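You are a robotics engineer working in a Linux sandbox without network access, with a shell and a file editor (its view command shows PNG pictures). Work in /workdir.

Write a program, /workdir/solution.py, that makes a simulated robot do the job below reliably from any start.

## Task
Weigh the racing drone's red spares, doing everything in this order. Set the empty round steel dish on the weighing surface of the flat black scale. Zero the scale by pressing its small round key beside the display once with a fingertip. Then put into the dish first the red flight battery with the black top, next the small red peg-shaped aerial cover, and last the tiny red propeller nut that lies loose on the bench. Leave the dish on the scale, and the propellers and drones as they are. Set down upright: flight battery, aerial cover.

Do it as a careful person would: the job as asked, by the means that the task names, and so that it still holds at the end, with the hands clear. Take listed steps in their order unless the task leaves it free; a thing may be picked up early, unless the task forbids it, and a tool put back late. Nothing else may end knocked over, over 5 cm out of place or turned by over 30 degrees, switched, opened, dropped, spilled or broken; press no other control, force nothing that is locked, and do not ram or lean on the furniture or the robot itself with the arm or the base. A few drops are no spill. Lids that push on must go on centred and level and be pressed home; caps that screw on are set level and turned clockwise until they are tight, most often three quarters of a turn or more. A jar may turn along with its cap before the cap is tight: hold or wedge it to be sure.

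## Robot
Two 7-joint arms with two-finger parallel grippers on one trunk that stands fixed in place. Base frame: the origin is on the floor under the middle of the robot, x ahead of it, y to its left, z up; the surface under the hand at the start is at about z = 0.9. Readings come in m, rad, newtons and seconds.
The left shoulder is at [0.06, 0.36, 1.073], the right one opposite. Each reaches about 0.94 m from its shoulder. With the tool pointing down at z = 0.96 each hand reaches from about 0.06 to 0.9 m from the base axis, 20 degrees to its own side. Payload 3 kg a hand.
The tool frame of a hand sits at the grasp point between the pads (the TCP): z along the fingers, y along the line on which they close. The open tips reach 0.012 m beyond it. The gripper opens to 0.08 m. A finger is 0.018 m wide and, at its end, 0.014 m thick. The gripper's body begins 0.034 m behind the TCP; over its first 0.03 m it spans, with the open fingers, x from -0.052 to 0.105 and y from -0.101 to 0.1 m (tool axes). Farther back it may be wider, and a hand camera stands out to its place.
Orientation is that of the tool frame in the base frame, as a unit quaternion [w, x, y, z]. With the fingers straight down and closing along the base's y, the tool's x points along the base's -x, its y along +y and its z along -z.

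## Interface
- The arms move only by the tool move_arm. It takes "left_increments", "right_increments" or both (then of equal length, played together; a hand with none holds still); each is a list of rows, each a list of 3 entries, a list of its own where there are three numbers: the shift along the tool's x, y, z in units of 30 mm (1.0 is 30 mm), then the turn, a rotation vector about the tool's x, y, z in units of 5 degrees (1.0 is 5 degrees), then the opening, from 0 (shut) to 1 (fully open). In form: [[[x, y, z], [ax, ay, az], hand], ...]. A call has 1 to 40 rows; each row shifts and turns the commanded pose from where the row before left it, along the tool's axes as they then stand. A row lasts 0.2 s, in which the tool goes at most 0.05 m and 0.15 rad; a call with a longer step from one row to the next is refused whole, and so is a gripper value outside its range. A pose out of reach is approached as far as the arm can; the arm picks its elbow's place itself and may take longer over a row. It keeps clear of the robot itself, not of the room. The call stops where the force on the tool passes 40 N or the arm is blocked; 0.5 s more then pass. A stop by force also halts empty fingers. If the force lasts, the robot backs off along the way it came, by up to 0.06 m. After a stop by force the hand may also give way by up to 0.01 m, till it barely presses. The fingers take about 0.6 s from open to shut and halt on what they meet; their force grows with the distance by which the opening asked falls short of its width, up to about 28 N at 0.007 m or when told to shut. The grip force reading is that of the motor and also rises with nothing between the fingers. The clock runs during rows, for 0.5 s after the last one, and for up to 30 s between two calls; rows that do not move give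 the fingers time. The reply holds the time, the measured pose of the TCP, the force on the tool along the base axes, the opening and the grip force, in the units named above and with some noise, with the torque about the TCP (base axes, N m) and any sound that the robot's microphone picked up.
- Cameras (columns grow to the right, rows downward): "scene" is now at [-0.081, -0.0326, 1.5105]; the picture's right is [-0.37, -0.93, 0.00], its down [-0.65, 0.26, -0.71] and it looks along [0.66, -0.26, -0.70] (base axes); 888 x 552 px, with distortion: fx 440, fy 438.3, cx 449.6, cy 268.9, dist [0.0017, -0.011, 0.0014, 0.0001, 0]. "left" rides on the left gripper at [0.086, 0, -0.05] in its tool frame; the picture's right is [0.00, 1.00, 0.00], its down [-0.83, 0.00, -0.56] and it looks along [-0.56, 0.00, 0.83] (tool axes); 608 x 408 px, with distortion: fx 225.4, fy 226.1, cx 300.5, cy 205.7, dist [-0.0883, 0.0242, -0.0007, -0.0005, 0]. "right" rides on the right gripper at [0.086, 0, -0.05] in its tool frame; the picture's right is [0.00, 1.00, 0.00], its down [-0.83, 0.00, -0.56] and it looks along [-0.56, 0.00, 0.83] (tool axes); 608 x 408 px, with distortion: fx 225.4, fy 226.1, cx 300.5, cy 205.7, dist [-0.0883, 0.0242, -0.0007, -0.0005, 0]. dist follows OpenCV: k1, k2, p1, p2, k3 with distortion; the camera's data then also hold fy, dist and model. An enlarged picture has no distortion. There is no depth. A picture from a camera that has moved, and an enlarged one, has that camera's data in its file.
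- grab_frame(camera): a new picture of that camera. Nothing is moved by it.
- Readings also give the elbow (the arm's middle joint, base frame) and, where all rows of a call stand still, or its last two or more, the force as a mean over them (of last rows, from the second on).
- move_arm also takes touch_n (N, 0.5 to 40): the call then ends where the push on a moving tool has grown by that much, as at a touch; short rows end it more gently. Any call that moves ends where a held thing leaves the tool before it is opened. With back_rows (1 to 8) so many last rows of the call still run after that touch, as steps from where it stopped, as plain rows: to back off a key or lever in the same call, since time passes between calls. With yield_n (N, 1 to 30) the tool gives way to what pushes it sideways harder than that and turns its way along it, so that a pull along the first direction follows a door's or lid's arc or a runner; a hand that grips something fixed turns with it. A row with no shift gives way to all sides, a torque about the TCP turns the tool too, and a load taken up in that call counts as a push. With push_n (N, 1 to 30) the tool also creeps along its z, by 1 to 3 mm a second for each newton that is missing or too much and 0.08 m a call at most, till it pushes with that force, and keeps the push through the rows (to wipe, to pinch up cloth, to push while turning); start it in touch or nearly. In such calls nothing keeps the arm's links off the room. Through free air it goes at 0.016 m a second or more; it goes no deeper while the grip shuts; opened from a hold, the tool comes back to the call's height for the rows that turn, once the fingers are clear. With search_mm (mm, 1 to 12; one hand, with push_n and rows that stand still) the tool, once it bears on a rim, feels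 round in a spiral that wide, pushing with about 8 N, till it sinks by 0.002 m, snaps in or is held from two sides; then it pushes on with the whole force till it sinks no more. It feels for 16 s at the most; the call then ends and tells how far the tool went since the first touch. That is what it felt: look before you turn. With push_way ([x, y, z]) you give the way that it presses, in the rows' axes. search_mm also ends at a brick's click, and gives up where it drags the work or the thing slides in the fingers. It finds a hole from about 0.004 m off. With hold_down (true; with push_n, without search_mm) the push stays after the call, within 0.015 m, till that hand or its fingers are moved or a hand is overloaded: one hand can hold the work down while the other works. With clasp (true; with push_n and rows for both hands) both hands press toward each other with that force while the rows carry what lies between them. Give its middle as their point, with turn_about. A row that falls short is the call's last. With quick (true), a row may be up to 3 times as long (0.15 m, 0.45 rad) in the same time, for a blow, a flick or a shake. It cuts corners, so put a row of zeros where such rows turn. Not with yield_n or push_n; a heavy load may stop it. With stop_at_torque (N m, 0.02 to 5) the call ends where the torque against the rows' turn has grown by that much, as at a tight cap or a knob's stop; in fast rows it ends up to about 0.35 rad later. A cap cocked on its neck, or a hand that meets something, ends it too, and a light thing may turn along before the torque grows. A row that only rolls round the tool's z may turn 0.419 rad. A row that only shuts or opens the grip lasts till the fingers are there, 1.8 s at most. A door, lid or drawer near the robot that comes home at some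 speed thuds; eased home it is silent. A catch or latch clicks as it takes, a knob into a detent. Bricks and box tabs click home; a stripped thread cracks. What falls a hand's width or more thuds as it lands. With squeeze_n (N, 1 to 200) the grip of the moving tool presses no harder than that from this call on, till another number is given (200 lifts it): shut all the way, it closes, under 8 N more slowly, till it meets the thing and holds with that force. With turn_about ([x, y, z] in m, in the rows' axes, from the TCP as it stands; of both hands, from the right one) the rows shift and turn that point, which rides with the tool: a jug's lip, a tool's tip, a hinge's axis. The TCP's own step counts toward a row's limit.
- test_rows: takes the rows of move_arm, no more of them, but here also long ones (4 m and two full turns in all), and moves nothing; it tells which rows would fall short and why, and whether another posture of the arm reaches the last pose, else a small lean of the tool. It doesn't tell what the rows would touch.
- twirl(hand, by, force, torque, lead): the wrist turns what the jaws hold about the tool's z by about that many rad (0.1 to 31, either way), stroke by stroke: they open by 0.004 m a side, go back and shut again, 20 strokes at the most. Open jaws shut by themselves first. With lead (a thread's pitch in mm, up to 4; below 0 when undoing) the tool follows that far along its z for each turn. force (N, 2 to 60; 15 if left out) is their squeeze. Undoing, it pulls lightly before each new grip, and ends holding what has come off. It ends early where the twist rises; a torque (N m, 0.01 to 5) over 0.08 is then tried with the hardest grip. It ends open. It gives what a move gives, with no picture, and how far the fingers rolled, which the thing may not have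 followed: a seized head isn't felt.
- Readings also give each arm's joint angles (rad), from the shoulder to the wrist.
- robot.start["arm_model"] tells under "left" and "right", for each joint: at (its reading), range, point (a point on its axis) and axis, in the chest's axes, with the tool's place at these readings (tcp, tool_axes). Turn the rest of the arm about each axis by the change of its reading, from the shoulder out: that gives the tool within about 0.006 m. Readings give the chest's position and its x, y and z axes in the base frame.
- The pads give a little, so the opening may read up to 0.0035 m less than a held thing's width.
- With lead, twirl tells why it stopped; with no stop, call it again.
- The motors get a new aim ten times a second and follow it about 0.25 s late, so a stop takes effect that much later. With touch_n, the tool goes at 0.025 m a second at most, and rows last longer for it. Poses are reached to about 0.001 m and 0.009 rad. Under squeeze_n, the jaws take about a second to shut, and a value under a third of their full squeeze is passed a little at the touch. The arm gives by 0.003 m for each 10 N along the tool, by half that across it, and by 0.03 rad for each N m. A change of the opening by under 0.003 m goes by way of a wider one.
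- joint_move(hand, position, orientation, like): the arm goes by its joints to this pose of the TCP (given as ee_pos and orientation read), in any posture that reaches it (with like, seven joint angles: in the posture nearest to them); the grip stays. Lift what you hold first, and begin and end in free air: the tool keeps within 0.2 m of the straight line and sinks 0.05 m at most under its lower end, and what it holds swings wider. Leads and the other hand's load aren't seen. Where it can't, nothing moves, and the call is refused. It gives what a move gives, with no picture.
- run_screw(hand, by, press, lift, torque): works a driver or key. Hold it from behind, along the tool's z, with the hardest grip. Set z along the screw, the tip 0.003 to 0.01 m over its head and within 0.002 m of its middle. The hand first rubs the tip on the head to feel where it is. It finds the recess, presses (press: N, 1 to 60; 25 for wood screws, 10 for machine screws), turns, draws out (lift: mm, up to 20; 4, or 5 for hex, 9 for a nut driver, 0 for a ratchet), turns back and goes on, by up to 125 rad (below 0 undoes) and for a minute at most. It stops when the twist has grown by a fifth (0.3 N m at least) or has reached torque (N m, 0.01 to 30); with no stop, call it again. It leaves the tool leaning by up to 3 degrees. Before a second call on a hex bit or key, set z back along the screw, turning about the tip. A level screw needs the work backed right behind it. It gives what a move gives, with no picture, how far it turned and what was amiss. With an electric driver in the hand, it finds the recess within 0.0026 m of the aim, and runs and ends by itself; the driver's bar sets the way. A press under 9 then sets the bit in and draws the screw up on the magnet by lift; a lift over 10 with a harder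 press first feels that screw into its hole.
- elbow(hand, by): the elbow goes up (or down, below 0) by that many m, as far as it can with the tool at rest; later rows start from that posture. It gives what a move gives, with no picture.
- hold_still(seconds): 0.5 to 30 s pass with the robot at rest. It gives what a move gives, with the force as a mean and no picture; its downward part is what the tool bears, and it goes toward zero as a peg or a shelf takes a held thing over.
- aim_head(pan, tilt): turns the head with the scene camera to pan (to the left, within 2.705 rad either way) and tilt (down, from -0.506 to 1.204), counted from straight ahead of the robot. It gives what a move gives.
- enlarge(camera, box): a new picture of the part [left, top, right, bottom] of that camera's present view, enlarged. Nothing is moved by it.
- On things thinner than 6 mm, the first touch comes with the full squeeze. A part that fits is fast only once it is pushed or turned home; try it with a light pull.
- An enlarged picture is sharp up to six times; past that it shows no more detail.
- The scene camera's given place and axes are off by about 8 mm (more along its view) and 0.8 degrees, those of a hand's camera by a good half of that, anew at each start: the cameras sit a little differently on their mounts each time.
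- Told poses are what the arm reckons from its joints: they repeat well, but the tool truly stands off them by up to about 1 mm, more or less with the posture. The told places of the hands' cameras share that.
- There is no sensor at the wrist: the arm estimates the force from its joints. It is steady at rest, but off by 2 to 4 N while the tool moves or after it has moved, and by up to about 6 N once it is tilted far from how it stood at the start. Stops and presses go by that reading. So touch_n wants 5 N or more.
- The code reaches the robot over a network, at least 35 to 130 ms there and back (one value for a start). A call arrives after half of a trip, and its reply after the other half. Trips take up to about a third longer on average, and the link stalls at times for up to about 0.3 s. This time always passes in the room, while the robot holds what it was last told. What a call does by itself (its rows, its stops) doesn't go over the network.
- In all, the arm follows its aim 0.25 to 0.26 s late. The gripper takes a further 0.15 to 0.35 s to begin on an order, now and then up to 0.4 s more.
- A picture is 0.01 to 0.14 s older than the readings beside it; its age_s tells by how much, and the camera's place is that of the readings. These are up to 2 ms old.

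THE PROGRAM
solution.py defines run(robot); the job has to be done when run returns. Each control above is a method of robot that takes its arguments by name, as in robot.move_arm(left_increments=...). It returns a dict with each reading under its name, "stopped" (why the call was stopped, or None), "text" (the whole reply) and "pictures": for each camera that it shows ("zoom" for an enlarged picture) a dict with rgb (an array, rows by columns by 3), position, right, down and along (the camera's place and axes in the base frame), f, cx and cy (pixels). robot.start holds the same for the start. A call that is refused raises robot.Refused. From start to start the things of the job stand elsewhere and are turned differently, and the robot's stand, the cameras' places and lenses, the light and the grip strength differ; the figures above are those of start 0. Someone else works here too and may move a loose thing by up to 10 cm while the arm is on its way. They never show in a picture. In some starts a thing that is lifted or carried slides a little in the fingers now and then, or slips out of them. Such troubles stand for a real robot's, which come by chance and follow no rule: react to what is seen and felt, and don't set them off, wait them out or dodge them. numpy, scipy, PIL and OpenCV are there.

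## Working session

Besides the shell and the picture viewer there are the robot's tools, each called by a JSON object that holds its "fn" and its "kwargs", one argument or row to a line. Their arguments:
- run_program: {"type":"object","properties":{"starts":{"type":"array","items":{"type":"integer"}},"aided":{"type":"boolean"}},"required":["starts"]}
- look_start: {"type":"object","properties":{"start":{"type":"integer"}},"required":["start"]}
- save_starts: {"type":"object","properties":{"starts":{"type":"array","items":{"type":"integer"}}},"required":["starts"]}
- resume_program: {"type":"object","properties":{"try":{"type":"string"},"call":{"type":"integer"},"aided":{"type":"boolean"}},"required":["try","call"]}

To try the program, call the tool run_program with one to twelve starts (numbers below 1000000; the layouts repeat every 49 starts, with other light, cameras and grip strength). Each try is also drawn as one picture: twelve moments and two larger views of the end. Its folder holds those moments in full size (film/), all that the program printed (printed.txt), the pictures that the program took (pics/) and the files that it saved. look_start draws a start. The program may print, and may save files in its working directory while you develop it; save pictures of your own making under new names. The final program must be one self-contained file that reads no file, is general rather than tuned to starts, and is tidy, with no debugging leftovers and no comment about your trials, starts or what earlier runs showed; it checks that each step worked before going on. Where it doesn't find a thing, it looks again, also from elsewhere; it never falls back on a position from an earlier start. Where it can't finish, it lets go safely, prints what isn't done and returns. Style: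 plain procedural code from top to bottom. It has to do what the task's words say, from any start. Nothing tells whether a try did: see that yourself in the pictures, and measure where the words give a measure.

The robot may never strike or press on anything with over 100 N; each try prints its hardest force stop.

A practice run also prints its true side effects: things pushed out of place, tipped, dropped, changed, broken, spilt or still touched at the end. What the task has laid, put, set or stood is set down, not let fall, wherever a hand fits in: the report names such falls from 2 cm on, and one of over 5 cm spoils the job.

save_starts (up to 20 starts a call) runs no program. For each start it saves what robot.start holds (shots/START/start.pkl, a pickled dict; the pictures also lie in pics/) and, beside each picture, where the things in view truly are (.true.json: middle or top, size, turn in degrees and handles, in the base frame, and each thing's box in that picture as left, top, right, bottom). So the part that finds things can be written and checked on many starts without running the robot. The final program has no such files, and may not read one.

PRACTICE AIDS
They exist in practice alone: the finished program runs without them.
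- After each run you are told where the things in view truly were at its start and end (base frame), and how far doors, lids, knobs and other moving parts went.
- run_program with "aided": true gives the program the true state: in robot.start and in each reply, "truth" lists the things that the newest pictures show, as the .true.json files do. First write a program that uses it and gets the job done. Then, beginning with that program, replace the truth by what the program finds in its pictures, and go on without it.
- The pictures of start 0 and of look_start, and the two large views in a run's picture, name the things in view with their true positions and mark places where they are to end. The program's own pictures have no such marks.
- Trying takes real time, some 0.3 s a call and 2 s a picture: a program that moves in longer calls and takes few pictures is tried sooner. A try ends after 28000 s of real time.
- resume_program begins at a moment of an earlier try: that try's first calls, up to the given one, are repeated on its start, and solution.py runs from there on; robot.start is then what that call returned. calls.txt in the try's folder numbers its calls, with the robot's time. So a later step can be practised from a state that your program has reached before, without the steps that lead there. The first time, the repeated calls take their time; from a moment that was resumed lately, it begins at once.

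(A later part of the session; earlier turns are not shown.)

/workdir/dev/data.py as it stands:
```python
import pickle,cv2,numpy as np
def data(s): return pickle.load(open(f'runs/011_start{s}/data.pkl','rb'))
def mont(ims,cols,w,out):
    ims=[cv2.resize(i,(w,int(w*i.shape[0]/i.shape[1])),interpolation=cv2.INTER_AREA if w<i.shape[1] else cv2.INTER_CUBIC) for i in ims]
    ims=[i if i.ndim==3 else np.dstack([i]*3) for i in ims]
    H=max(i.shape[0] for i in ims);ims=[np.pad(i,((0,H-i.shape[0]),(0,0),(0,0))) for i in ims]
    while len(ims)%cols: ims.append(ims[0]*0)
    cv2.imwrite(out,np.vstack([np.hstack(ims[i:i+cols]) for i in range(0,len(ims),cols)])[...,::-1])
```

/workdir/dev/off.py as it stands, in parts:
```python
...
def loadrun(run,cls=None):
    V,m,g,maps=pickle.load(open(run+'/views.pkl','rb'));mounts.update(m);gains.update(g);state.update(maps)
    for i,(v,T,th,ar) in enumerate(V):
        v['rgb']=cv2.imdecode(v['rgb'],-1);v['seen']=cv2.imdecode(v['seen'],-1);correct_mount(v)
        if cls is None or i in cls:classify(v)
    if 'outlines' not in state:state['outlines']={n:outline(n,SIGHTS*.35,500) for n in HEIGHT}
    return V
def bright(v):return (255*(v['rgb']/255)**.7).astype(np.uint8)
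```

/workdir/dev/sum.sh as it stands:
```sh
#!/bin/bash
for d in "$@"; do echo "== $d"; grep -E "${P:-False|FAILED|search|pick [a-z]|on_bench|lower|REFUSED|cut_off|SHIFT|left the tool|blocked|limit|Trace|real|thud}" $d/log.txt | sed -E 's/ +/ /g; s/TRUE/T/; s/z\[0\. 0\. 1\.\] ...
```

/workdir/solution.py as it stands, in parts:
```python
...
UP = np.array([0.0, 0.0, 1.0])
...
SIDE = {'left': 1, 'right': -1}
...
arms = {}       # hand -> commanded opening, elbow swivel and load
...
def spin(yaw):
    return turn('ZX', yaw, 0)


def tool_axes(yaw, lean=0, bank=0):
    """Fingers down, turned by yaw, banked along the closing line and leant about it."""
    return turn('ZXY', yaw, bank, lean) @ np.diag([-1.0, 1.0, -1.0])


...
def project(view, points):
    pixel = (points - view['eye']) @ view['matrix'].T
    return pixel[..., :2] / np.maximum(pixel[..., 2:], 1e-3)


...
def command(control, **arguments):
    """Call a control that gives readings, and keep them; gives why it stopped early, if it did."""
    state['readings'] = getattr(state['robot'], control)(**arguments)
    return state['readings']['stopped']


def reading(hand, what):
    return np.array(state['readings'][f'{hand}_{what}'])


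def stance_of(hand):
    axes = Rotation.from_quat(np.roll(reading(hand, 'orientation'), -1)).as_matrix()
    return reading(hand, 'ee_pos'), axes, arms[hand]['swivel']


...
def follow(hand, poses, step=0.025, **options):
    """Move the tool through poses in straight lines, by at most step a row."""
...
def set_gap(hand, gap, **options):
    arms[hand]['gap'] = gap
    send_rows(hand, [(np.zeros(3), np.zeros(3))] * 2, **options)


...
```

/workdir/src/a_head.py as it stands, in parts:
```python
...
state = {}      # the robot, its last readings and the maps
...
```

{"fn": "run_program", "kwargs": {
  "starts": [5,4,10,12,3,0],
  "aided": true
}}

```text
start 5: the program ran to its end; ended at 331 s after 215 calls; force stops 0; side effects: none; picture: runs/015_start5/film.png
truly, at the start (base frame, m): steel parts dish middle [0.37, -0.22, 0.921], turned -90.0 degrees; kitchen scale pan top [0.332, 0.06, 0.918], turned 90.0 degrees; kitchen scale tare button middle [0.424, 0.109, 0.919], slid to -0.0 (shut 0.0, open 0.002); flight battery middle [0.492, -0.231, 0.939], turned -68.0 degrees; dish top [0.37, -0.22, 0.914], turned -90.0 degrees; aerial cover middle [0.827, 0.024, 0.914], turned -90.0 degrees; propeller nut middle [0.377, -0.076, 0.903], turned -90.0 degrees; propeller nut middle [0.421, 0.201, 1.072], turned -90.0 degrees; research drone rear right motor middle [0.421, 0.201, 1.054], turned to -0.0 degrees (shut 0.0, open 360.0); large clockwise propeller middle [0.517, -0.333, 0.986], turned -22.0 degrees; survey drone front left motor middle [0.499, -0.325, 0.976], turned to 0.0 degrees (shut 0.0, open 360.0); propeller nut middle [0.655, 0.302, 1.07], turned -90.0 degrees; second research drone front right motor middle [0.655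, 0.302, 1.052], turned to -0.0 degrees (shut 0.0, open 360.0); propeller nut middle [0.813, -0.208, 0.936], turned -90.0 degrees; sensor frame middle [0.715, -0.593, 0.953], turned -90.0 degrees; propeller nut middle [0.637, -0.159, 0.936], turned -90.0 degrees
truly, at the end (base frame, m): steel parts dish middle [0.333, 0.059, 0.939], turned -64.0 degrees; kitchen scale pan top [0.332, 0.06, 0.918], turned 90.0 degrees; kitchen scale tare button middle [0.424, 0.109, 0.919], slid to -0.0 (shut 0.0, open 0.002); flight battery middle [0.322, 0.038, 0.971], turned -28.0 degrees; dish top [0.333, 0.059, 0.932], turned -64.0 degrees; aerial cover middle [0.315, 0.092, 0.946], turned -180.0 degrees; propeller nut middle [0.36, 0.081, 0.935], turned 28.0 degrees; propeller nut middle [0.382, 0.512, 1.072], turned -90.0 degrees; research drone front left motor middle [0.382, 0.512, 1.054], turned to 0.0 degrees (shut 0.0, open 360.0); propeller nut middle [0.546, 0.421, 1.072], turned -90.0 degrees; research drone rear left motor middle [0.546, 0.421, 1.054], turned to 0.0 degrees (shut 0.0, open 360.0); usb plug middle [0.299, 0.452, 1.019], turned -122.0 degrees; research drone middle [0.399, 0.356, 1.032], turned -90.0 degrees; usb cable middle [0.317, 0.473, 1.004]; usb plug middle [0.276, 0.436, 1.017], turned -122.0 degrees; propeller nut middle [0.251, 0.282, 1.072], turned -90.0 degrees
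truly, parts that move: kitchen scale tare button slides from 0 (shut) to 2 (open) mm: -0 at the start, -0 to 1.5 on the way, -0 at the end; research drone rear right motor turns from 0 (shut) to 360 (open) degrees: -0 at the start, -0 to -0 on the way, -0 at the end; survey drone front left motor turns from 0 (shut) to 360 (open) degrees: 0 at the start, 0 to 0 on the way, 0 at the end; second research drone front right motor turns from 0 (shut) to 360 (open) degrees: -0 at the start, -0 to -0 on the way, -0 at the end; research drone front left motor turns from 0 (shut) to 360 (open) degrees: 0 at the start, 0 to 0 on the way, 0 at the end; research drone rear left motor turns from 0 (shut) to 360 (open) degrees: 0 at the start, 0 to 0 on the way, 0 at the end; research drone front right motor turns from 0 (shut) to 360 (open) degrees: -0 at the start, -0 to -0 on the way, -0 at the end; far racing drone front left motor turns from 0 (shut) to 360 (open) degrees: -0 at the start, -0 to -0 on the way, 0 at the end

start 4: the program ran to its end; ended at 536 s after 356 calls; force stops 0; side effects: none; picture: runs/015_start4/film.png
truly, at the start (base frame, m): steel parts dish middle [0.37, -0.22, 0.921], turned -90.0 degrees; kitchen scale pan top [0.332, 0.06, 0.918], turned 90.0 degrees; kitchen scale tare button middle [0.424, 0.109, 0.919], slid to -0.0 (shut 0.0, open 0.002); flight battery middle [0.535, -0.259, 0.939], turned 69.0 degrees; dish top [0.37, -0.22, 0.914], turned -90.0 degrees; aerial cover middle [0.827, 0.024, 0.914], turned -90.0 degrees; propeller nut middle [0.377, -0.076, 0.903], turned -90.0 degrees; propeller nut middle [0.421, 0.199, 1.072], turned -90.0 degrees; propeller nut middle [0.499, -0.325, 0.993], turned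 -90.0 degrees; large clockwise propeller middle [0.517, -0.333, 0.986], turned -22.0 degrees; research drone rear right motor middle [0.421, 0.199, 1.054], turned to -0.0 degrees (shut 0.0, open 360.0); survey drone front left motor middle [0.499, -0.325, 0.976], turned to 0.0 degrees (shut 0.0, open 360.0); propeller nut middle [0.813, -0.208, 0.936], turned -90.0 degrees; sensor frame middle [0.715, -0.593, 0.953], turned -90.0 degrees; propeller nut middle [0.637, -0.159, 0.936], turned -90.0 degrees; far racing drone rear right motor middle [0.813, -0.208, 0.919], turned to -0.0 degrees (shut 0.0, open 360.0)
truly, at the end (base frame, m): steel parts dish middle [0.337, 0.063, 0.939], turned -65.0 degrees; kitchen scale pan top [0.332, 0.06, 0.918], turned 90.0 degrees; flight battery middle [0.317, 0.037, 0.971], turned 119.0 degrees; dish top [0.337, 0.063, 0.932], turned -65.0 degrees; aerial cover middle [0.317, 0.091, 0.946], turned -150.0 degrees; propeller nut middle [0.381, -0.104, 0.903], turned -123.0 degrees; propeller nut middle [0.383, 0.51, 1.072], turned -90.0 degrees; research drone front left motor middle [0.383, 0.51, 1.054], turned to 0.0 degrees (shut 0.0, open 360.0); propeller nut middle [0.546, 0.419, 1.072], turned -90.0 degrees; research drone rear left motor middle [0.546, 0.419, 1.054], turned to 0.0 degrees (shut 0.0, open 360.0); usb plug middle [0.3, 0.451, 1.019], turned -122.0 degrees; research drone middle [0.4, 0.355, 1.032], turned -90.0 degrees; usb cable middle [0.318, 0.472, 1.004]; usb plug middle [0.277, 0.435, 1.017], turned -122.0 degrees; propeller nut middle [0.251, 0.282, 1.072], turned -90.0 degrees; usb plug middle [0.264, 0.418, 1.016], turned -122.0 degrees
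truly, parts that move: kitchen scale tare button slides from 0 (shut) to 2 (open) mm: -0 at the start, -0 to 2 on the way, -0 at the end; research drone rear right motor turns from 0 (shut) to 360 (open) degrees: -0 at the start, -0 to -0 on the way, -0 at the end; survey drone front left motor turns from 0 (shut) to 360 (open) degrees: 0 at the start, 0 to 20.8 on the way, 20.8 at the end; far racing drone rear right motor turns from 0 (shut) to 360 (open) degrees: -0 at the start, -0 to -0 on the way, -0 at the end; research drone front left motor turns from 0 (shut) to 360 (open) degrees: 0 at the start, 0 to 0 on the way, 0 at the end; research drone rear left motor turns from 0 (shut) to 360 (open) degrees: 0 at the start, 0 to 0 on the way, 0 at the end; research drone front right motor turns from 0 (shut) to 360 (open) degrees: 0 at the start, 0 to 0 on the way, 0 at the end; second research drone front right motor turns from 0 (shut) to 360 (open) degrees: -0 at the start, -0 to -0 on the way, -0 at the end
The nut slipped from the fingers.
Stopped because the nut does not get to its place. Not done: nut into the dish.

start 10: the program ran to its end; ended at 346 s after 224 calls; force stops 0; side effects: none; picture: runs/015_start10/film.png
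truly, at the start (base frame, m): steel parts dish middle [0.37, -0.22, 0.921], turned -90.0 degrees; kitchen scale pan top [0.332, 0.06, 0.918], turned 90.0 degrees; kitchen scale tare button middle [0.424, 0.109, 0.919], slid to -0.0 (shut 0.0, open 0.002); flight battery middle [0.527, -0.234, 0.939], turned 42.0 degrees; dish top [0.37, -0.22, 0.914], turned -90.0 degrees; aerial cover middle [0.827, 0.024, 0.914], turned -90.0 degrees; propeller nut middle [0.377, -0.076, 0.903], turned -90.0 degrees; propeller nut middle [0.424, 0.202, 1.072], turned -90.0 degrees; research drone rear right motor middle [0.424, 0.202, 1.054], turned to -0.0 degrees (shut 0.0, open 360.0); kitchen scale middle [0.35, 0.06, 0.909], turned 90.0 degrees; propeller nut middle [0.499, -0.325, 0.993], turned -90.0 degrees; large clockwise propeller middle [0.517, -0.333, 0.986], turned -22.0 degrees; survey drone front left motor middle [0.499, -0.325, 0.976], turned to 0.0 degrees (shut 0.0, open 360.0); propeller nut middle [0.253, 0.284, 1.072], turned -90.0 degrees; research drone front right motor middle [0.253, 0.284, 1.054], turned to 0.0 degrees (shut 0.0, open 360.0); propeller nut middle [0.813, -0.208, 0.936], turned -90.0 degrees
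truly, at the end (base frame, m): steel parts dish middle [0.335, 0.062, 0.939], turned -65.0 degrees; kitchen scale pan top [0.332, 0.06, 0.918], turned 90.0 degrees; kitchen scale tare button middle [0.424, 0.109, 0.919], slid to -0.0 (shut 0.0, open 0.002); flight battery middle [0.318, 0.034, 0.971], turned 88.0 degrees; dish top [0.335, 0.062, 0.932], turned -65.0 degrees; aerial cover middle [0.316, 0.092, 0.946], turned -150.0 degrees; propeller nut middle [0.361, 0.085, 0.935], turned 30.0 degrees; propeller nut middle [0.384, 0.513, 1.072], turned -90.0 degrees; research drone front left motor middle [0.384, 0.513, 1.054], turned to 0.0 degrees (shut 0.0, open 360.0); propeller nut middle [0.548, 0.422, 1.072], turned -90.0 degrees; research drone rear left motor middle [0.548, 0.422, 1.054], turned to 0.0 degrees (shut 0.0, open 360.0); usb plug middle [0.301, 0.453, 1.019], turned -122.0 degrees; research drone middle [0.402, 0.358, 1.032], turned -90.0 degrees; usb cable middle [0.32, 0.475, 1.004]; usb plug middle [0.279, 0.437, 1.017], turned -122.0 degrees; propeller nut middle [0.253, 0.284, 1.072], turned -90.0 degrees
truly, parts that move: kitchen scale tare button slides from 0 (shut) to 2 (open) mm: -0 at the start, -0 to 1.5 on the way, -0 at the end; research drone rear right motor turns from 0 (shut) to 360 (open) degrees: -0 at the start, -0 to -0 on the way, -0 at the end; survey drone front left motor turns from 0 (shut) to 360 (open) degrees: 0 at the start, 0 to 0 on the way, 0 at the end; research drone front right motor turns from 0 (shut) to 360 (open) degrees: 0 at the start, 0 to 0 on the way, 0 at the end; research drone front left motor turns from 0 (shut) to 360 (open) degrees: 0 at the start, 0 to 0 on the way, 0 at the end; research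 drone rear left motor turns from 0 (shut) to 360 (open) degrees: 0 at the start, 0 to 0 on the way, 0 at the end; second research drone front right motor turns from 0 (shut) to 360 (open) degrees: -0 at the start, -0 to -0 on the way, -0 at the end; far racing drone front left motor turns from 0 (shut) to 360 (open) degrees: -0 at the start, -0 to -0 on the way, -0 at the end

start 12: the program ran to its end; ended at 188 s after 140 calls; force stops 0; side effects: none; picture: runs/015_start12/film.png
truly, at the start (base frame, m): steel parts dish middle [0.47, -0.22, 0.921], turned -90.0 degrees; kitchen scale pan top [0.432, 0.06, 0.918], turned 90.0 degrees; kitchen scale tare button middle [0.524, 0.109, 0.919], slid to -0.0 (shut 0.0, open 0.002); flight battery middle [0.598, -0.185, 0.939], turned -156.0 degrees; dish top [0.47, -0.22, 0.914], turned -90.0 degrees; aerial cover middle [0.927, 0.024, 0.914], turned -90.0 degrees; propeller nut middle [0.477, -0.076, 0.903], turned -90.0 degrees; propeller nut middle [0.389, -0.342, 0.993], turned -90.0 degrees; propeller nut middle [0.521, 0.202, 1.072], turned -90.0 degrees; large anticlockwise propeller middle [0.372, -0.353, 0.986], turned -150.0 degrees; propeller nut middle [0.599, -0.325, 0.993], turned -90.0 degrees; large clockwise propeller middle [0.617, -0.333, 0.986], turned -22.0 degrees; survey drone front right motor middle [0.389, -0.342, 0.976], turned to 0.0 degrees (shut 0.0, open 360.0); research drone rear right motor middle [0.521, 0.202, 1.054], turned to -0.0 degrees (shut 0.0, open 360.0); survey drone front left motor middle [0.599, -0.325, 0.976], turned to 0.0 degrees (shut 0.0, open 360.0); survey drone middle [0.511, -0.478, 1.004], turned -90.0 degrees
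truly, at the end (base frame, m): steel parts dish middle [0.47, -0.22, 0.921], turned -90.0 degrees; kitchen scale pan top [0.432, 0.06, 0.918], turned 90.0 degrees; kitchen scale tare button middle [0.524, 0.109, 0.919], slid to -0.0 (shut 0.0, open 0.002); flight battery middle [0.598, -0.185, 0.939], turned -156.0 degrees; dish top [0.47, -0.22, 0.914], turned -90.0 degrees; aerial cover middle [0.962, 0.012, 0.914], turned -77.0 degrees; propeller nut middle [0.477, -0.076, 0.903], turned -90.0 degrees; propeller nut middle [0.48, 0.512, 1.072], turned -90.0 degrees; research drone front left motor middle [0.48, 0.512, 1.054], turned to -0.0 degrees (shut 0.0, open 360.0); usb plug middle [0.398, 0.452, 1.019], turned -122.0 degrees; propeller nut middle [0.35, 0.283, 1.072], turned -90.0 degrees; usb plug middle [0.375, 0.436, 1.017], turned -122.0 degrees; usb plug middle [0.362, 0.419, 1.016], turned -122.0 degrees; research drone front right motor middle [0.35, 0.283, 1.054], turned to -0.0 degrees (shut 0.0, open 360.0); usb cable middle [0.337, 0.395, 1.006]; usb cable middle [0.359, 0.459, 0.997]
truly, parts that move: kitchen scale tare button slides from 0 (shut) to 2 (open) mm: -0 at the start, -0 to -0 on the way, -0 at the end; survey drone front right motor turns from 0 (shut) to 360 (open) degrees: 0 at the start, 0 to 0 on the way, 0 at the end; research drone rear right motor turns from 0 (shut) to 360 (open) degrees: -0 at the start, -0 to -0 on the way, -0 at the end; survey drone front left motor turns from 0 (shut) to 360 (open) degrees: 0 at the start, 0 to 0 on the way, 0 at the end; research drone front left motor turns from 0 (shut) to 360 (open) degrees: -0 at the start, -0 to -0 on the way, -0 at the end; research drone front right motor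 turns from 0 (shut) to 360 (open) degrees: -0 at the start, -0 to -0 on the way, -0 at the end; research drone rear left motor turns from 0 (shut) to 360 (open) degrees: -0 at the start, -0 to -0 on the way, -0 at the end; second research drone front right motor turns from 0 (shut) to 360 (open) degrees: -0 at the start, -0 to -0 on the way, -0 at the end
Stopped because the cover is out of reach. Not done: dish onto the scale, zeroing, battery into the dish, cover into the dish, nut into the dish.

start 3: the program ran to its end; ended at 364 s after 234 calls; force stops 0; side effects: none; picture: runs/015_start3/film.png
truly, at the start (base frame, m): steel parts dish middle [0.419, -0.131, 0.921], turned 171.0 degrees; kitchen scale pan top [0.432, 0.11, 0.918], turned 90.0 degrees; kitchen scale tare button middle [0.524, 0.158, 0.919], slid to -0.0 (shut 0.0, open 0.002); flight battery middle [0.653, -0.2, 0.939], turned 148.0 degrees; dish top [0.419, -0.131, 0.914], turned 171.0 degrees; aerial cover middle [0.927, 0.073, 0.914], turned -90.0 degrees; propeller nut middle [0.477, -0.026, 0.903], turned -90.0 degrees; propeller nut middle [0.521, 0.251, 1.072], turned -90.0 degrees; research drone rear right motor middle [0.521, 0.251, 1.054], turned to -0.0 degrees (shut 0.0, open 360.0); propeller nut middle [0.598, -0.275, 0.993], turned -90.0 degrees; large clockwise propeller middle [0.616, -0.283, 0.986], turned -22.0 degrees; survey drone front left motor middle [0.598, -0.275, 0.976], turned to 0.0 degrees (shut 0.0, open 360.0); propeller nut middle [0.389, -0.293, 0.993], turned -90.0 degrees; large anticlockwise propeller middle [0.372, -0.303, 0.986], turned -150.0 degrees; survey drone front right motor middle [0.389, -0.293, 0.976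], turned to 0.0 degrees (shut 0.0, open 360.0); propeller nut middle [0.755, 0.352, 1.07], turned -90.0 degrees
truly, at the end (base frame, m): steel parts dish middle [0.431, 0.109, 0.939], turned -163.0 degrees; kitchen scale pan top [0.432, 0.11, 0.918], turned 90.0 degrees; flight battery middle [0.417, 0.085, 0.971], turned -178.0 degrees; dish top [0.431, 0.109, 0.932], turned -163.0 degrees; aerial cover middle [0.413, 0.142, 0.946], turned -81.0 degrees; propeller nut middle [0.459, 0.132, 0.935], turned 31.0 degrees; propeller nut middle [0.48, 0.562, 1.072], turned -90.0 degrees; propeller nut middle [0.35, 0.333, 1.072], turned -90.0 degrees; research drone front left motor middle [0.48, 0.562, 1.054], turned to -0.0 degrees (shut 0.0, open 360.0); research drone front right motor middle [0.35, 0.333, 1.054], turned to -0.0 degrees (shut 0.0, open 360.0); usb plug middle [0.398, 0.502, 1.019], turned -122.0 degrees; usb plug middle [0.375, 0.486, 1.017], turned -122.0 degrees; usb plug middle [0.362, 0.469, 1.016], turned -122.0 degrees; usb cable middle [0.337, 0.445, 1.006]; research drone middle [0.499, 0.407, 1.032], turned -90.0 degrees; propeller nut middle [0.521, 0.251, 1.072], turned -90.0 degrees
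truly, parts that move: kitchen scale tare button slides from 0 (shut) to 2 (open) mm: -0 at the start, -0 to 1.4 on the way, -0 at the end; research drone rear right motor turns from 0 (shut) to 360 (open) degrees: -0 at the start, -0 to -0 on the way, -0 at the end; survey drone front left motor turns from 0 (shut) to 360 (open) degrees: 0 at the start, 0 to 0 on the way, 0 at the end; survey drone front right motor turns from 0 (shut) to 360 (open) degrees: 0 at the start, 0 to 0 on the way, 0 at the end; research drone front left motor turns from 0 (shut) to 360 (open) degrees: -0 at the start, -0 to -0 on the way, -0 at the end; research drone front right motor turns from 0 (shut) to 360 (open) degrees: -0 at the start, -0 to -0 on the way, -0 at the end; research drone rear left motor turns from 0 (shut) to 360 (open) degrees: -0 at the start, -0 to -0 on the way, -0 at the end; second research drone front right motor turns from 0 (shut) to 360 (open) degrees: -0 at the start, -0 to -0 on the way, -0 at the end

start 0: the program ran to its end; ended at 407 s after 284 calls; force stops 0; side effects: none; picture: runs/015_start0/film.png
truly, at the start (base frame, m): steel parts dish middle [0.37, -0.27, 0.921], turned -90.0 degrees; kitchen scale pan top [0.332, 0.01, 0.918], turned 90.0 degrees; kitchen scale tare button middle [0.424, 0.059, 0.919], slid to -0.0 (shut 0.0, open 0.002); flight battery middle [0.543, -0.266, 0.939], turned -139.0 degrees; dish top [0.37, -0.27, 0.914], turned -90.0 degrees; aerial cover middle [0.827, -0.026, 0.914], turned -90.0 degrees; propeller nut middle [0.377, -0.126, 0.903], turned -90.0 degrees; propeller nut middle [0.421, 0.152, 1.072], turned -90.0 degrees; propeller nut middle [0.499, -0.375, 0.993],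 turned -90.0 degrees; large clockwise propeller middle [0.517, -0.383, 0.986], turned -22.0 degrees; research drone rear right motor middle [0.421, 0.152, 1.054], turned to -0.0 degrees (shut 0.0, open 360.0); survey drone front left motor middle [0.499, -0.375, 0.976], turned to 0.0 degrees (shut 0.0, open 360.0); propeller nut middle [0.813, -0.258, 0.936], turned -90.0 degrees; propeller nut middle [0.637, -0.209, 0.936], turned -90.0 degrees; far racing drone rear right motor middle [0.813, -0.258, 0.919], turned to -0.0 degrees (shut 0.0, open 360.0); far racing drone front right motor middle [0.637, -0.209, 0.919], turned to -0.0 degrees (shut 0.0, open 360.0)
truly, at the end (base frame, m): steel parts dish middle [0.333, 0.01, 0.939], turned -52.0 degrees; kitchen scale pan top [0.332, 0.01, 0.918], turned 90.0 degrees; kitchen scale tare button middle [0.424, 0.059, 0.919], slid to -0.0 (shut 0.0, open 0.002); flight battery middle [0.324, -0.012, 0.971], turned -104.0 degrees; dish top [0.333, 0.01, 0.932], turned -52.0 degrees; aerial cover middle [0.317, 0.046, 0.946], turned -166.0 degrees; propeller nut middle [0.351, 0.043, 0.935], turned -154.0 degrees; propeller nut middle [0.38, 0.462, 1.072], turned -90.0 degrees; research drone front left motor middle [0.38, 0.462, 1.054], turned to -0.0 degrees (shut 0.0, open 360.0); propeller nut middle [0.545, 0.372, 1.072], turned -90.0 degrees; research drone rear left motor middle [0.545, 0.372, 1.054], turned to 0.0 degrees (shut 0.0, open 360.0); usb plug middle [0.298, 0.402, 1.019], turned -122.0 degrees; usb cable middle [0.316, 0.423, 1.004]; usb plug middle [0.275, 0.386, 1.017], turned -122.0 degrees; propeller nut middle [0.499, -0.375, 0.993], turned -90.0 degrees; research drone middle [0.398, 0.307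, 1.032], turned -90.0 degrees
truly, parts that move: kitchen scale tare button slides from 0 (shut) to 2 (open) mm: -0 at the start, -0 to 1.5 on the way, -0 at the end; research drone rear right motor turns from 0 (shut) to 360 (open) degrees: -0 at the start, -0 to -0 on the way, -0 at the end; survey drone front left motor turns from 0 (shut) to 360 (open) degrees: 0 at the start, 0 to 0 on the way, 0 at the end; far racing drone rear right motor turns from 0 (shut) to 360 (open) degrees: -0 at the start, -0 to -0 on the way, -0 at the end; far racing drone front right motor turns from 0 (shut) to 360 (open) degrees: -0 at the start, -0 to -0 on the way, -0 at the end; research drone rear left motor turns from 0 (shut) to 360 (open) degrees: 0 at the start, 0 to 0 on the way, 0 at the end; research drone front left motor turns from 0 (shut) to 360 (open) degrees: -0 at the start, -0 to -0 on the way, -0 at the end; research drone front right motor turns from 0 (shut) to 360 (open) degrees: -0 at the start, -0 to -0 on the way, -0 at the end
```

```bash
cd /workdir && grep -v -E 'snap ->|travel -> ok' runs/015_start12/log.txt | sed -n '/pick cover/,/END/p' | grep -v ' j l \[[^]]*, 1\.[1-3]' | cut -c1-150 | head -24; echo; grep -v -E 'snap ->|travel -> ok' runs/015_start4/log.txt | sed -n '/pick battery/,/put ->/p' | cut -c1-150 | head -14; echo; for s in 4 0 5; do echo $s; sed -n '/pick nut/,$p' runs/015_start$s/log.txt | grep -E 'SHIFT|, 0\.91[0-9]*\] y|left the|pick ->' | cut -c1-135 | head -$((s==4?30:s==0?12:5)); done
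```

```text
   99 pick cover l [0.9178, 0.0251, 0.9259] y166 l51 b2 s81 [79 13 14 36 29 41  7  7]
   99 route -> None level 1.331 corners 2 [ 87  19  39  49 119 114 117 135]
  131    #92 m l [0.421, 0.4494, 1.3309] y-50 l0 b-0 s0 sw-8 q4 1.89 gap 0.0382 F [0.3, 0.3, -0.9] 
  135 SHIFT propeller nut [0.477, -0.076, 0.903] [1.005, 0.303, 1.07] 0
  137 SHIFT propeller nut [1.005, 0.303, 1.07] [0.477, -0.076, 0.903] 0
  137 SHIFT propeller nut [0.477, -0.076, 0.903] [1.005, 0.303, 1.07] 0
  138 SHIFT propeller nut [1.005, 0.303, 1.07] [0.477, -0.076, 0.903] 0
  138 SHIFT propeller nut [0.477, -0.076, 0.903] [1.005, 0.303, 1.07] 0
  140 SHIFT propeller nut [1.005, 0.303, 1.07] [0.477, -0.076, 0.903] 0
  140 SHIFT propeller nut [0.477, -0.076, 0.903] [1.005, 0.303, 1.07] 0
  141 SHIFT propeller nut [1.005, 0.303, 1.07] [0.477, -0.076, 0.903] 0
  141 SHIFT propeller nut [0.477, -0.076, 0.903] [1.005, 0.303, 1.07] 0
  143 SHIFT propeller nut [1.005, 0.303, 1.07] [0.477, -0.076, 0.903] 0
  144    #101 j l [0.9278, 0.0213, 1.0886] y165 l61 b3 s81 sw78 q4 0.68 gap 0.0382 F [1.5, 0.0, 0.3] 
  145    #102 j l [0.9279, 0.0206, 1.0488] y166 l59 b3 s81 sw84 q4 0.67 gap 0.0382 F [1.6, -1.0, 0.3] 
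  146    #103 j l [0.9269, 0.022, 1.0083] y166 l56 b3 s81 sw82 q4 0.66 gap 0.0382 F [1.8, 0.0, -0.5] 
  147 accept -> cover True 0.86 [0.926 0.022 0.914] z[0. 0. 1.] yaw 0 TRUE [0.927, 0.024, 0.914] yaw -90.0 tilt 0 foot 0.9
  148    #106 j l [0.9263, 0.0216, 0.9987] y166 l56 b3 s81 sw82 q4 0.65 gap 0.0382 F [0.3, -1.0, 0.2] 
  149    #107 j l [0.9249, 0.0216, 0.9883] y166 l55 b3 s81 sw82 q4 0.66 gap 0.0382 F [1.1, -1.0, -0.4] 
  150    #108 j l [0.9246, 0.022, 0.9789] y166 l55 b3 s81 sw82 q4 0.65 gap 0.0382 F [1.6, -1.0, -1.1] 
  151    #109 j l [0.9236, 0.0225, 0.9684] y166 l54 b3 s81 sw81 q4 0.65 gap 0.0382 F [1.6, -0.5, 0.1] 
  152    #110 j l [0.9227, 0.0227, 0.9584] y166 l53 b2 s81 sw81 q4 0.65 gap 0.0382 F [1.9, -1.6, -0.2] 
  153 accept -> cover True 0.89 [0.926 0.022 0.914] z[0. 0. 1.] yaw 0 TRUE [0.927, 0.024, 0.914] yaw -90.0 tilt 0 foot 0.9
  154    #113 j l [0.921, 0.0234, 0.9482] y166 l53 b3 s81 sw80 q4 0.65 gap 0.0382 F [1.1, -0.6, 0.5] 

  177 pick battery r [0.5351, -0.2601, 0.9648] y67 l7 b0 s0 [123 222 203 133 116  66   8   4]
  177 route -> None level 1.037 corners 2 [122 221 206 192 138  92  64  60]
  181    #121 m r [0.5355, -0.2599, 1.0608] y67 l7 b-0 s0 sw18 q4 2.23 gap 0.0617 F [-0.6, -0.7, 0.0] 
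  182 accept -> battery True 0.80 [ 0.535 -0.261  0.937] z[0. 0. 1.] yaw 66 TRUE [0.535, -0.259, 0.939] yaw 69.0 tilt 0 foot 0.9
  186    #124 m r [0.5351, -0.2611, 1.0107] y67 l7 b0 s0 sw14 q4 2.30 gap 0.0617 F [-0.8, 0.0, 0.5] 
  187 accept -> battery True 0.79 [ 0.535 -0.261  0.937] z[0. 0. 1.] yaw 68 TRUE [0.535, -0.259, 0.939] yaw 69.0 tilt 0 foot 0.9
  187 SHIFT propeller nut [0.377, -0.076, 0.903] [0.524, -0.317, 0.961] 20
  190    #127 m r [0.5356, -0.2599, 0.9658] y67 l7 b0 s0 sw-1 q4 2.35 gap 0.0616 F [-0.1, 0.6, 4.6] 
  190 SHIFT propeller nut [0.524, -0.317, 0.961] [0.377, -0.076, 0.903] 0
  192    #128 m r [0.5359, -0.2609, 0.9655] y67 l7 b-0 s0 sw-1 q4 2.35 gap 0.0348 F [-2.2, -0.4, 5.7] 
  192    #129 m r [0.5348, -0.2608, 0.9655] y67 l7 b0 s0 sw1 q4 2.35 gap 0.0348 F [-1.6, 0.9, -0.2] 
  194    #130 m r [0.5402, -0.2532, 0.9671] y67 l7 b-0 s0 sw-4 q4 2.32 gap 0.0348 F [-0.7, 0.1, -2.0] 
  196    #131 m r [0.5402, -0.254, 0.9877] y67 l7 b0 s0 sw5 q4 2.31 gap 0.0348 F [-1.0, 0.2, -1.8] 
  196 pick -> True

4
  263 pick nut r [0.3764, -0.0754, 0.913] y142 l0 b0 s0 [123 221 220 112  92  49  15   6]
  274    #190 m r [0.3757, -0.076, 0.9133] y142 l0 b0 s0 sw-1 q4 2.64 gap 0.0261 F [-0.4, -1.1, 0.1] 
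  276    #191 m r [0.3757, -0.0759, 0.9125] y142 l0 b0 s0 sw-1 q4 2.64 gap 0.0261 F [-0.6, -1.4, -0.1] stopped in row 4 (right hand): t
  276    #192 m r [0.3757, -0.0758, 0.9127] y142 l0 b0 s0 sw-1 q4 2.63 gap 0.0261 F [-1.1, -1.1, 0.5] 
  279    #193 m r [0.3757, -0.0759, 0.9127] y142 l0 b0 s0 sw-1 q4 2.63 gap 0.0095 F [-0.7, -0.8, -0.6] 
  280 pick -> True
  286    #199 m r [0.3801, -0.1038, 0.9126] y142 l0 b0 s0 sw-2 q4 2.68 gap 0.0095 F [-0.7, -0.4, -0.3] stopped in row 15 (right hand): 
  287    #200 m r [0.3797, -0.1043, 0.9127] y142 l0 b0 s0 sw-2 q4 2.68 gap 0.0155 F [-1.4, -0.1, -0.6] 
  289    #201 m r [0.3797, -0.1042, 0.9127] y142 l0 b0 s0 sw-2 q4 2.68 gap 0.0215 F [-1.2, -0.5, -1.0] 
  292 pick nut l [0.3803, -0.1053, 0.9141] y-87 l8 b0 s0 [ 79 157 135 153 144  96  11   6]
  311    #212 m l [0.3825, -0.1031, 0.9137] y-87 l7 b0 s0 sw-8 q4 2.06 gap 0.0259 F [-1.1, -0.3, 2.4] 
  313    #213 m l [0.383, -0.1034, 0.9132] y-87 l7 b0 s0 sw-8 q4 2.06 gap 0.0259 F [-0.9, 0.7, 2.7] stopped in row 4 (left hand): the f
  314    #214 m l [0.3825, -0.1034, 0.9142] y-87 l8 b0 s0 sw-8 q4 2.05 gap 0.0259 F [-0.8, -0.1, 2.4] 
  316    #215 m l [0.3826, -0.1034, 0.9147] y-87 l8 b0 s0 sw-8 q4 2.05 gap 0.0088 F [-0.5, 0.3, 4.7] 
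  317 pick -> True
  321    #217 m l [0.3789, -0.0153, 0.9906] y-41 l6 b0 s0 sw0 q4 2.28 gap 0.0 F [0.1, -2.2, 1.6] stopped in row 14 (left hand): the hel
  341 pick nut l [0.3861, -0.057, 0.9138] y-87 l5 b0 s0 [ 83 157 136 115  94  48  14   6]
  355    #234 m l [0.3863, -0.0602, 0.914] y-87 l5 b-0 s0 sw-6 q4 2.22 gap 0.026 F [0.7, -1.8, 3.5] 
  356    #235 m l [0.3862, -0.0599, 0.913] y-87 l5 b-0 s0 sw-6 q4 2.22 gap 0.026 F [0.6, -1.7, 3.0] stopped in row 4 (left hand): the f
  357    #236 m l [0.3863, -0.0603, 0.914] y-87 l6 b0 s0 sw-6 q4 2.21 gap 0.026 F [0.0, -2.4, 2.3] 
  359    #237 m l [0.3862, -0.0605, 0.9145] y-87 l6 b0 s0 sw-6 q4 2.21 gap 0.0083 F [-1.0, -2.1, 4.0] 
  360 pick -> True
  367    #243 m l [0.3805, -0.1046, 0.9145] y-117 l6 b0 s0 sw-9 q4 2.12 gap 0.0083 F [-0.2, -1.5, 3.6] stopped in row 15 (left hand): t
  369    #244 m l [0.3805, -0.1046, 0.9145] y-117 l6 b0 s0 sw-9 q4 2.12 gap 0.0143 F [-0.4, -1.5, 3.4] 
  370    #245 m l [0.3805, -0.1046, 0.9145] y-117 l6 b0 s0 sw-9 q4 2.12 gap 0.0223 F [-0.6, -1.1, 3.1] 
  374 pick nut r [0.3822, -0.1023, 0.913] y-33 l0 b0 s0 [122 221 218 116  99  61  15   6]
  392    #256 m r [0.3792, -0.103, 0.913] y-33 l0 b0 s0 sw2 q4 2.69 gap 0.0255 F [-0.2, -0.1, 0.4] 
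  394    #257 m r [0.3797, -0.1029, 0.9123] y-33 l0 b0 s0 sw2 q4 2.68 gap 0.0255 F [-0.2, 0.0, 0.5] stopped in row 3 (right hand): the 
  394    #258 m r [0.3799, -0.1029, 0.9134] y-34 l0 b0 s0 sw2 q4 2.68 gap 0.0255 F [0.0, 0.3, -0.1] 
  397    #259 m r [0.3799, -0.1028, 0.9137] y-34 l0 b0 s0 sw3 q4 2.68 gap 0.009 F [-0.2, 0.0, 1.5] 
0
  304 pick nut r [0.3782, -0.1243, 0.913] y70 l0 b0 s0 [127 219 220 111  90  50  16   6]
  316    #236 m r [0.3772, -0.1249, 0.9128] y70 l0 b0 s0 sw-2 q4 2.73 gap 0.0255 F [-0.4, -1.4, 0.6] 
  317    #237 m r [0.3774, -0.1249, 0.9124] y70 l0 b0 s0 sw-2 q4 2.73 gap 0.0255 F [-0.5, -1.3, 0.6] stopped in row 3 (right hand): the
  318    #238 m r [0.3773, -0.1248, 0.9136] y70 l0 b0 s0 sw-2 q4 2.73 gap 0.0255 F [-0.3, -1.3, -0.9] 
  318 SHIFT propeller nut [0.377, -0.126, 0.903] [0.377, -0.125, 0.907] 15
  321    #239 m r [0.3773, -0.1248, 0.9136] y70 l0 b0 s0 sw-2 q4 2.73 gap 0.0095 F [-0.4, -1.1, -0.5] 
  322 pick -> True
  328    #245 m r [0.3802, -0.152, 0.9124] y70 l0 b0 s0 sw-3 q4 2.77 gap 0.0095 F [-0.5, -0.9, 1.7] stopped in row 16 (right hand): the
  330    #246 m r [0.3802, -0.1519, 0.9125] y70 l0 b0 s0 sw-3 q4 2.77 gap 0.0155 F [-0.4, -0.6, 1.4] 
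  331    #247 m r [0.3802, -0.1519, 0.9125] y70 l0 b0 s0 sw-3 q4 2.77 gap 0.0215 F [-0.4, -0.5, 1.1] 
  334 pick nut l [0.3794, -0.151, 0.9139] y55 l7 b0 s0 [ 91 150 126 111  96  48  14   6]
  354    #258 m l [0.3809, -0.1513, 0.914] y55 l7 b-0 s0 sw-9 q4 2.05 gap 0.026 F [1.5, 0.2, 0.4] 
5
  270 pick nut r [0.3772, -0.076, 0.9141] y-33 l8 b0 s0 [118 215 215 158  97  55  11   6]
  285    #190 m r [0.3791, -0.0768, 0.9144] y-33 l8 b-0 s0 sw-1 q4 2.60 gap 0.0257 F [-0.1, 1.2, 2.1] 
  286    #191 m r [0.3792, -0.0765, 0.9134] y-33 l8 b0 s0 sw-1 q4 2.60 gap 0.0257 F [0.1, 0.2, 1.9] stopped in row 4 (right hand): the 
  287    #192 m r [0.3794, -0.0765, 0.9144] y-33 l8 b0 s0 sw-1 q4 2.60 gap 0.0257 F [0.8, 0.6, 1.3] 
  289    #193 m r [0.3794, -0.0765, 0.9144] y-33 l8 b0 s0 sw-1 q4 2.60 gap 0.0086 F [0.6, 0.4, 1.5] 
```

```bash
cd /workdir && grep -v -E 'snap ->|travel -> ok|SHIFT prop' runs/015_start12/log.txt | sed -n '/#113/,/search/p' | cut -c1-150 | head -14; for s in 4 0; do P='plan_transfer|put [io]|lower|search|SHIFT [fas]' dev/sum.sh runs/015_start$s | head -22; done; grep -h 'corners 3' runs/015*/log.txt | cut -c1-100;  cat > dev/v2.py <<'E'
from off import *
V=loadrun('runs/015_start4',[])
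H=state['heights'];im=cv2.applyColorMap((H/.12*255).clip(0,255).astype(np.uint8),cv2.COLORMAP_TURBO)[...,::-1]
im=cv2.resize(im[65:115,50:125][::-1,::-1],None,fx=8,fy=8,interpolation=cv2.INTER_NEAREST)
mont([bright(V[i][0]) for i in (20,37,38)]+[np.ascontiguousarray(im)],2,600,'tmp/a.png')
E
python dev/v2.py
```

```text
  154    #113 j l [0.921, 0.0234, 0.9482] y166 l53 b3 s81 sw80 q4 0.65 gap 0.0382 F [1.1, -0.6, 0.5] 
  155    #114 j l [0.92, 0.0245, 0.9372] y166 l52 b2 s81 sw80 q4 0.65 gap 0.0382 F [1.1, -1.4, 0.2] 
  156    #115 j l [0.9182, 0.0241, 0.9262] y166 l51 b2 s81 sw80 q4 0.65 gap 0.0382 F [1.2, -1.1, -0.4] 
  156 SHIFT aerial cover [0.927, 0.024, 0.914] [0.962, 0.012, 0.914] 0
  157    #116 m l [0.9183, 0.0243, 0.9261] y166 l51 b2 s81 sw80 q4 0.65 gap 0.0 F [1.5, -0.7, -0.6] 
  159    #117 m l [0.9183, 0.0243, 0.9261] y166 l51 b2 s81 sw80 q4 0.65 gap 0.038 F [1.7, -0.7, -0.6] 
  160    #118 j l [0.9227, 0.0226, 0.9586] y166 l53 b3 s81 sw79 q4 0.64 gap 0.038 F [1.2, -1.7, -2.1] 
  160 pick -> False
  160 search cover
== runs/015_start4
 92 plan_transfer -> dish 1.00 of 1.00
 138 put on_scale
 142 lower [124 227 227 146 81 70 42 11]
 177 plan_transfer -> battery 0.16 of 0.16
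 196 put in_dish
 202 lower [122 221 225 184 161 105 63 27]
 213 plan_transfer -> cover 0.77 of 0.77
 240 put in_dish
 252 lower [124 225 224 150 101 42 18 12]
 263 plan_transfer -> nut 0.53 of 1.00
 263 plan_transfer -> nut 1.00 of 1.00
 280 put on_bench
 281 lower [122 221 218 115 98 60 27 6]
 292 plan_transfer -> nut 0.64 of 1.00
 317 put in_dish
 321 search nut
 341 plan_transfer -> nut 0.54 of 0.88
 341 plan_transfer -> nut 0.88 of 0.88
 360 put on_bench
 363 lower [ 80 158 136 110 105 68 24 6]
 374 plan_transfer -> nut 0.47 of 1.00
== runs/015_start0
 88 plan_transfer -> dish 1.00 of 1.00
 134 put on_scale
 138 lower [132 228 236 146 70 34 27 12]
 170 plan_transfer -> battery 0.90 of 0.90
 185 put in_dish
 192 lower [124 217 221 204 164 140 60 24]
 202 plan_transfer -> cover 0.84 of 0.85
 223 search cover
 249 plan_transfer -> cover 0.84 of 0.85
 278 put in_dish
 293 lower [133 230 235 138 64 40 21 8]
 304 plan_transfer -> nut 0.53 of 1.00
 304 plan_transfer -> nut 1.00 of 1.00
 322 put on_bench
 323 lower [126 219 219 115 100 62 39 6]
 334 plan_transfer -> nut 0.61 of 1.00
 359 put in_dish
 364 lower [ 95 159 135 117 73 42 9 6]
  278 route -> cover level 1.076 corners 3 [124 205 204 147 101  41  19  45]
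```

View /workdir/tmp/a.png

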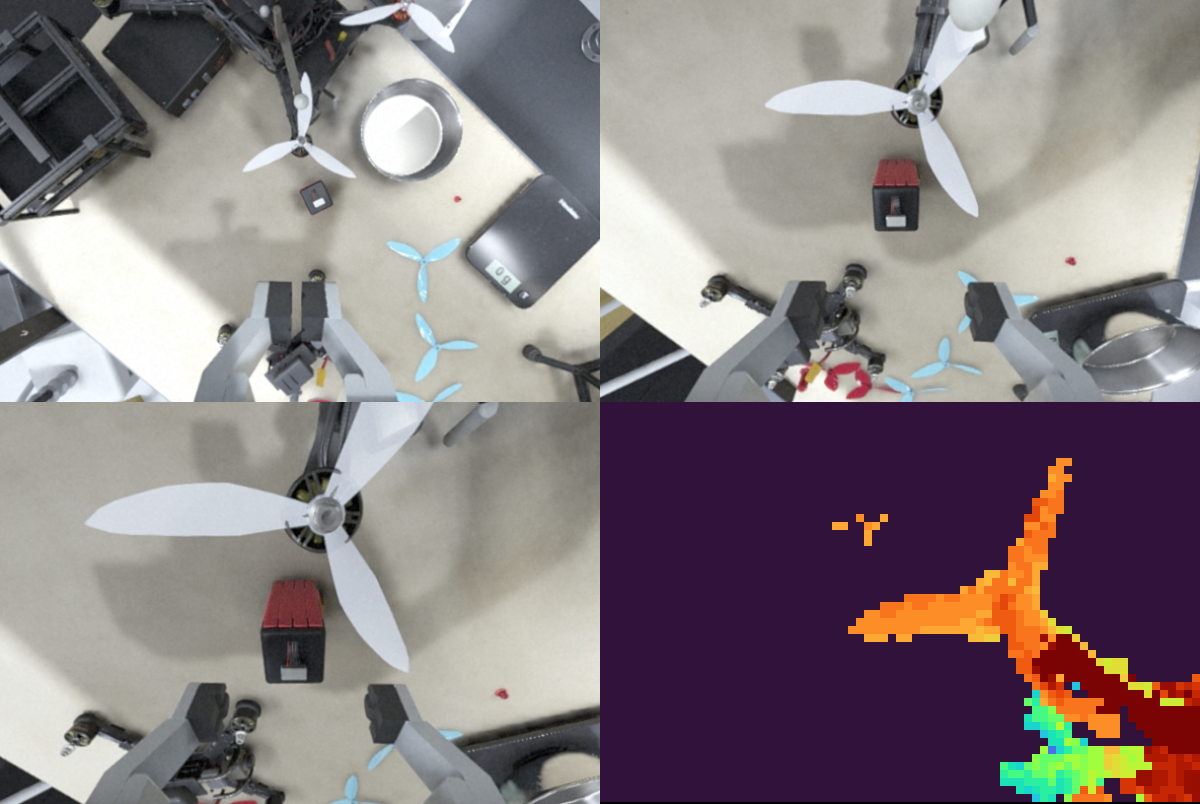

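```bash
cd /workdir && cat > dev/v2.py <<'E'
from off import *
V=loadrun('runs/015_start4',[])
v,T,th,ar=V[38];p,R,_=ar['right'][0];g=.0617
k=3;im=cv2.resize(bright(v),None,fx=k,fy=k,interpolation=cv2.INTER_CUBIC)
for z in (.012,0,-.012,-.025,-.034):
    for y in np.arange(0,.041,.01):
        u=((project(v,p+R@[.009,g/2+y,z])+.5)*k).astype(int);cv2.circle(im,tuple(u.tolist()),3,(255,0,0) if y else (0,255,0),-1)
cv2.imwrite('tmp/a.png',im[760:,1000:1700,::-1])
E
python dev/v2.py; grep -n 'put -> True' -B2 runs/014_start12/log.txt | head -3 | cut -c1-150; ls runs/*/pics | grep -i zoom | head -0
cat src/[a-d]_*.py > solution.py; cat >> solution.py <<'E'
def run(robot):
    state.update(robot=robot, readings=robot.start); h='left'
    arms.update({hand: {'gap': 0.038, 'swivel': 0.0, 'drift': 0.0, 'load': None, 'parked': True} for hand in SIDE})
    def cov():
        t=[t for t in state['readings']['truth'] if t['name']=='aerial cover'][0];return np.array(t['centre']),t['tilt']
    robot.grab_frame(camera=h);command('hold_still',seconds=.5)
    yaw=Rotation.from_matrix(stance_of(h)[1]@np.diag([-1.,1,-1])).as_euler('ZXY',degrees=True)[0];home=cov()[0];print(yaw,home)
    R=tool_axes(yaw,52)
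    for short in (0,.004,.007,.009,.011):
      for z in (.921,.926):
        out=[]
        for sq,lat in ((6,0),(6,.003),(200,0),(200,.003)):
            c,t=cov()
            if t>20:print('fell',out);return
            p=c*[1,1,0]+UP*z+spin(yaw)@[short,lat,0]
            follow(h,[(p+UP*.03,R),(p,R)],.01);e=(stance_of(h)[0]-p)@spin(yaw)
            set_gap(h,0,squeeze_n=sq);c1,t1=cov();g=reading(h,'finger_gap')
            follow(h,[(p+UP*.01,R)],.01,squeeze_n=200);g2=reading(h,'finger_gap');c2,t2=cov()
            out.append('%.1f/%.1f d%.0f/%.0f t%d'%(g*1e3,g2*1e3,-(c1-c)@spin(yaw)[:,0]*1e3,-(c2-c)@spin(yaw)[:,0]*1e3,t2))
            if g2>.005:p=p+(home-c2)*[1,1,0];follow(h,[(p+UP*.01,R),(p,R)],.005)
            set_gap(h,.038);follow(h,[(p+UP*.03,R)],.01)
        print(short,z,' | '.join(out))
E
```

```text
240-  199 SHIFT propeller nut [0.477, -0.076, 0.903] [0.788, 0.02, 0.936] 0
241-  201    #143 m l [0.69, -0.0748, 0.9989] y102 l52 b5 s0 sw-1 q4 1.61 gap 0.0342 F [1.4, 0.7, -1.0] 
242:  201 put -> True
```

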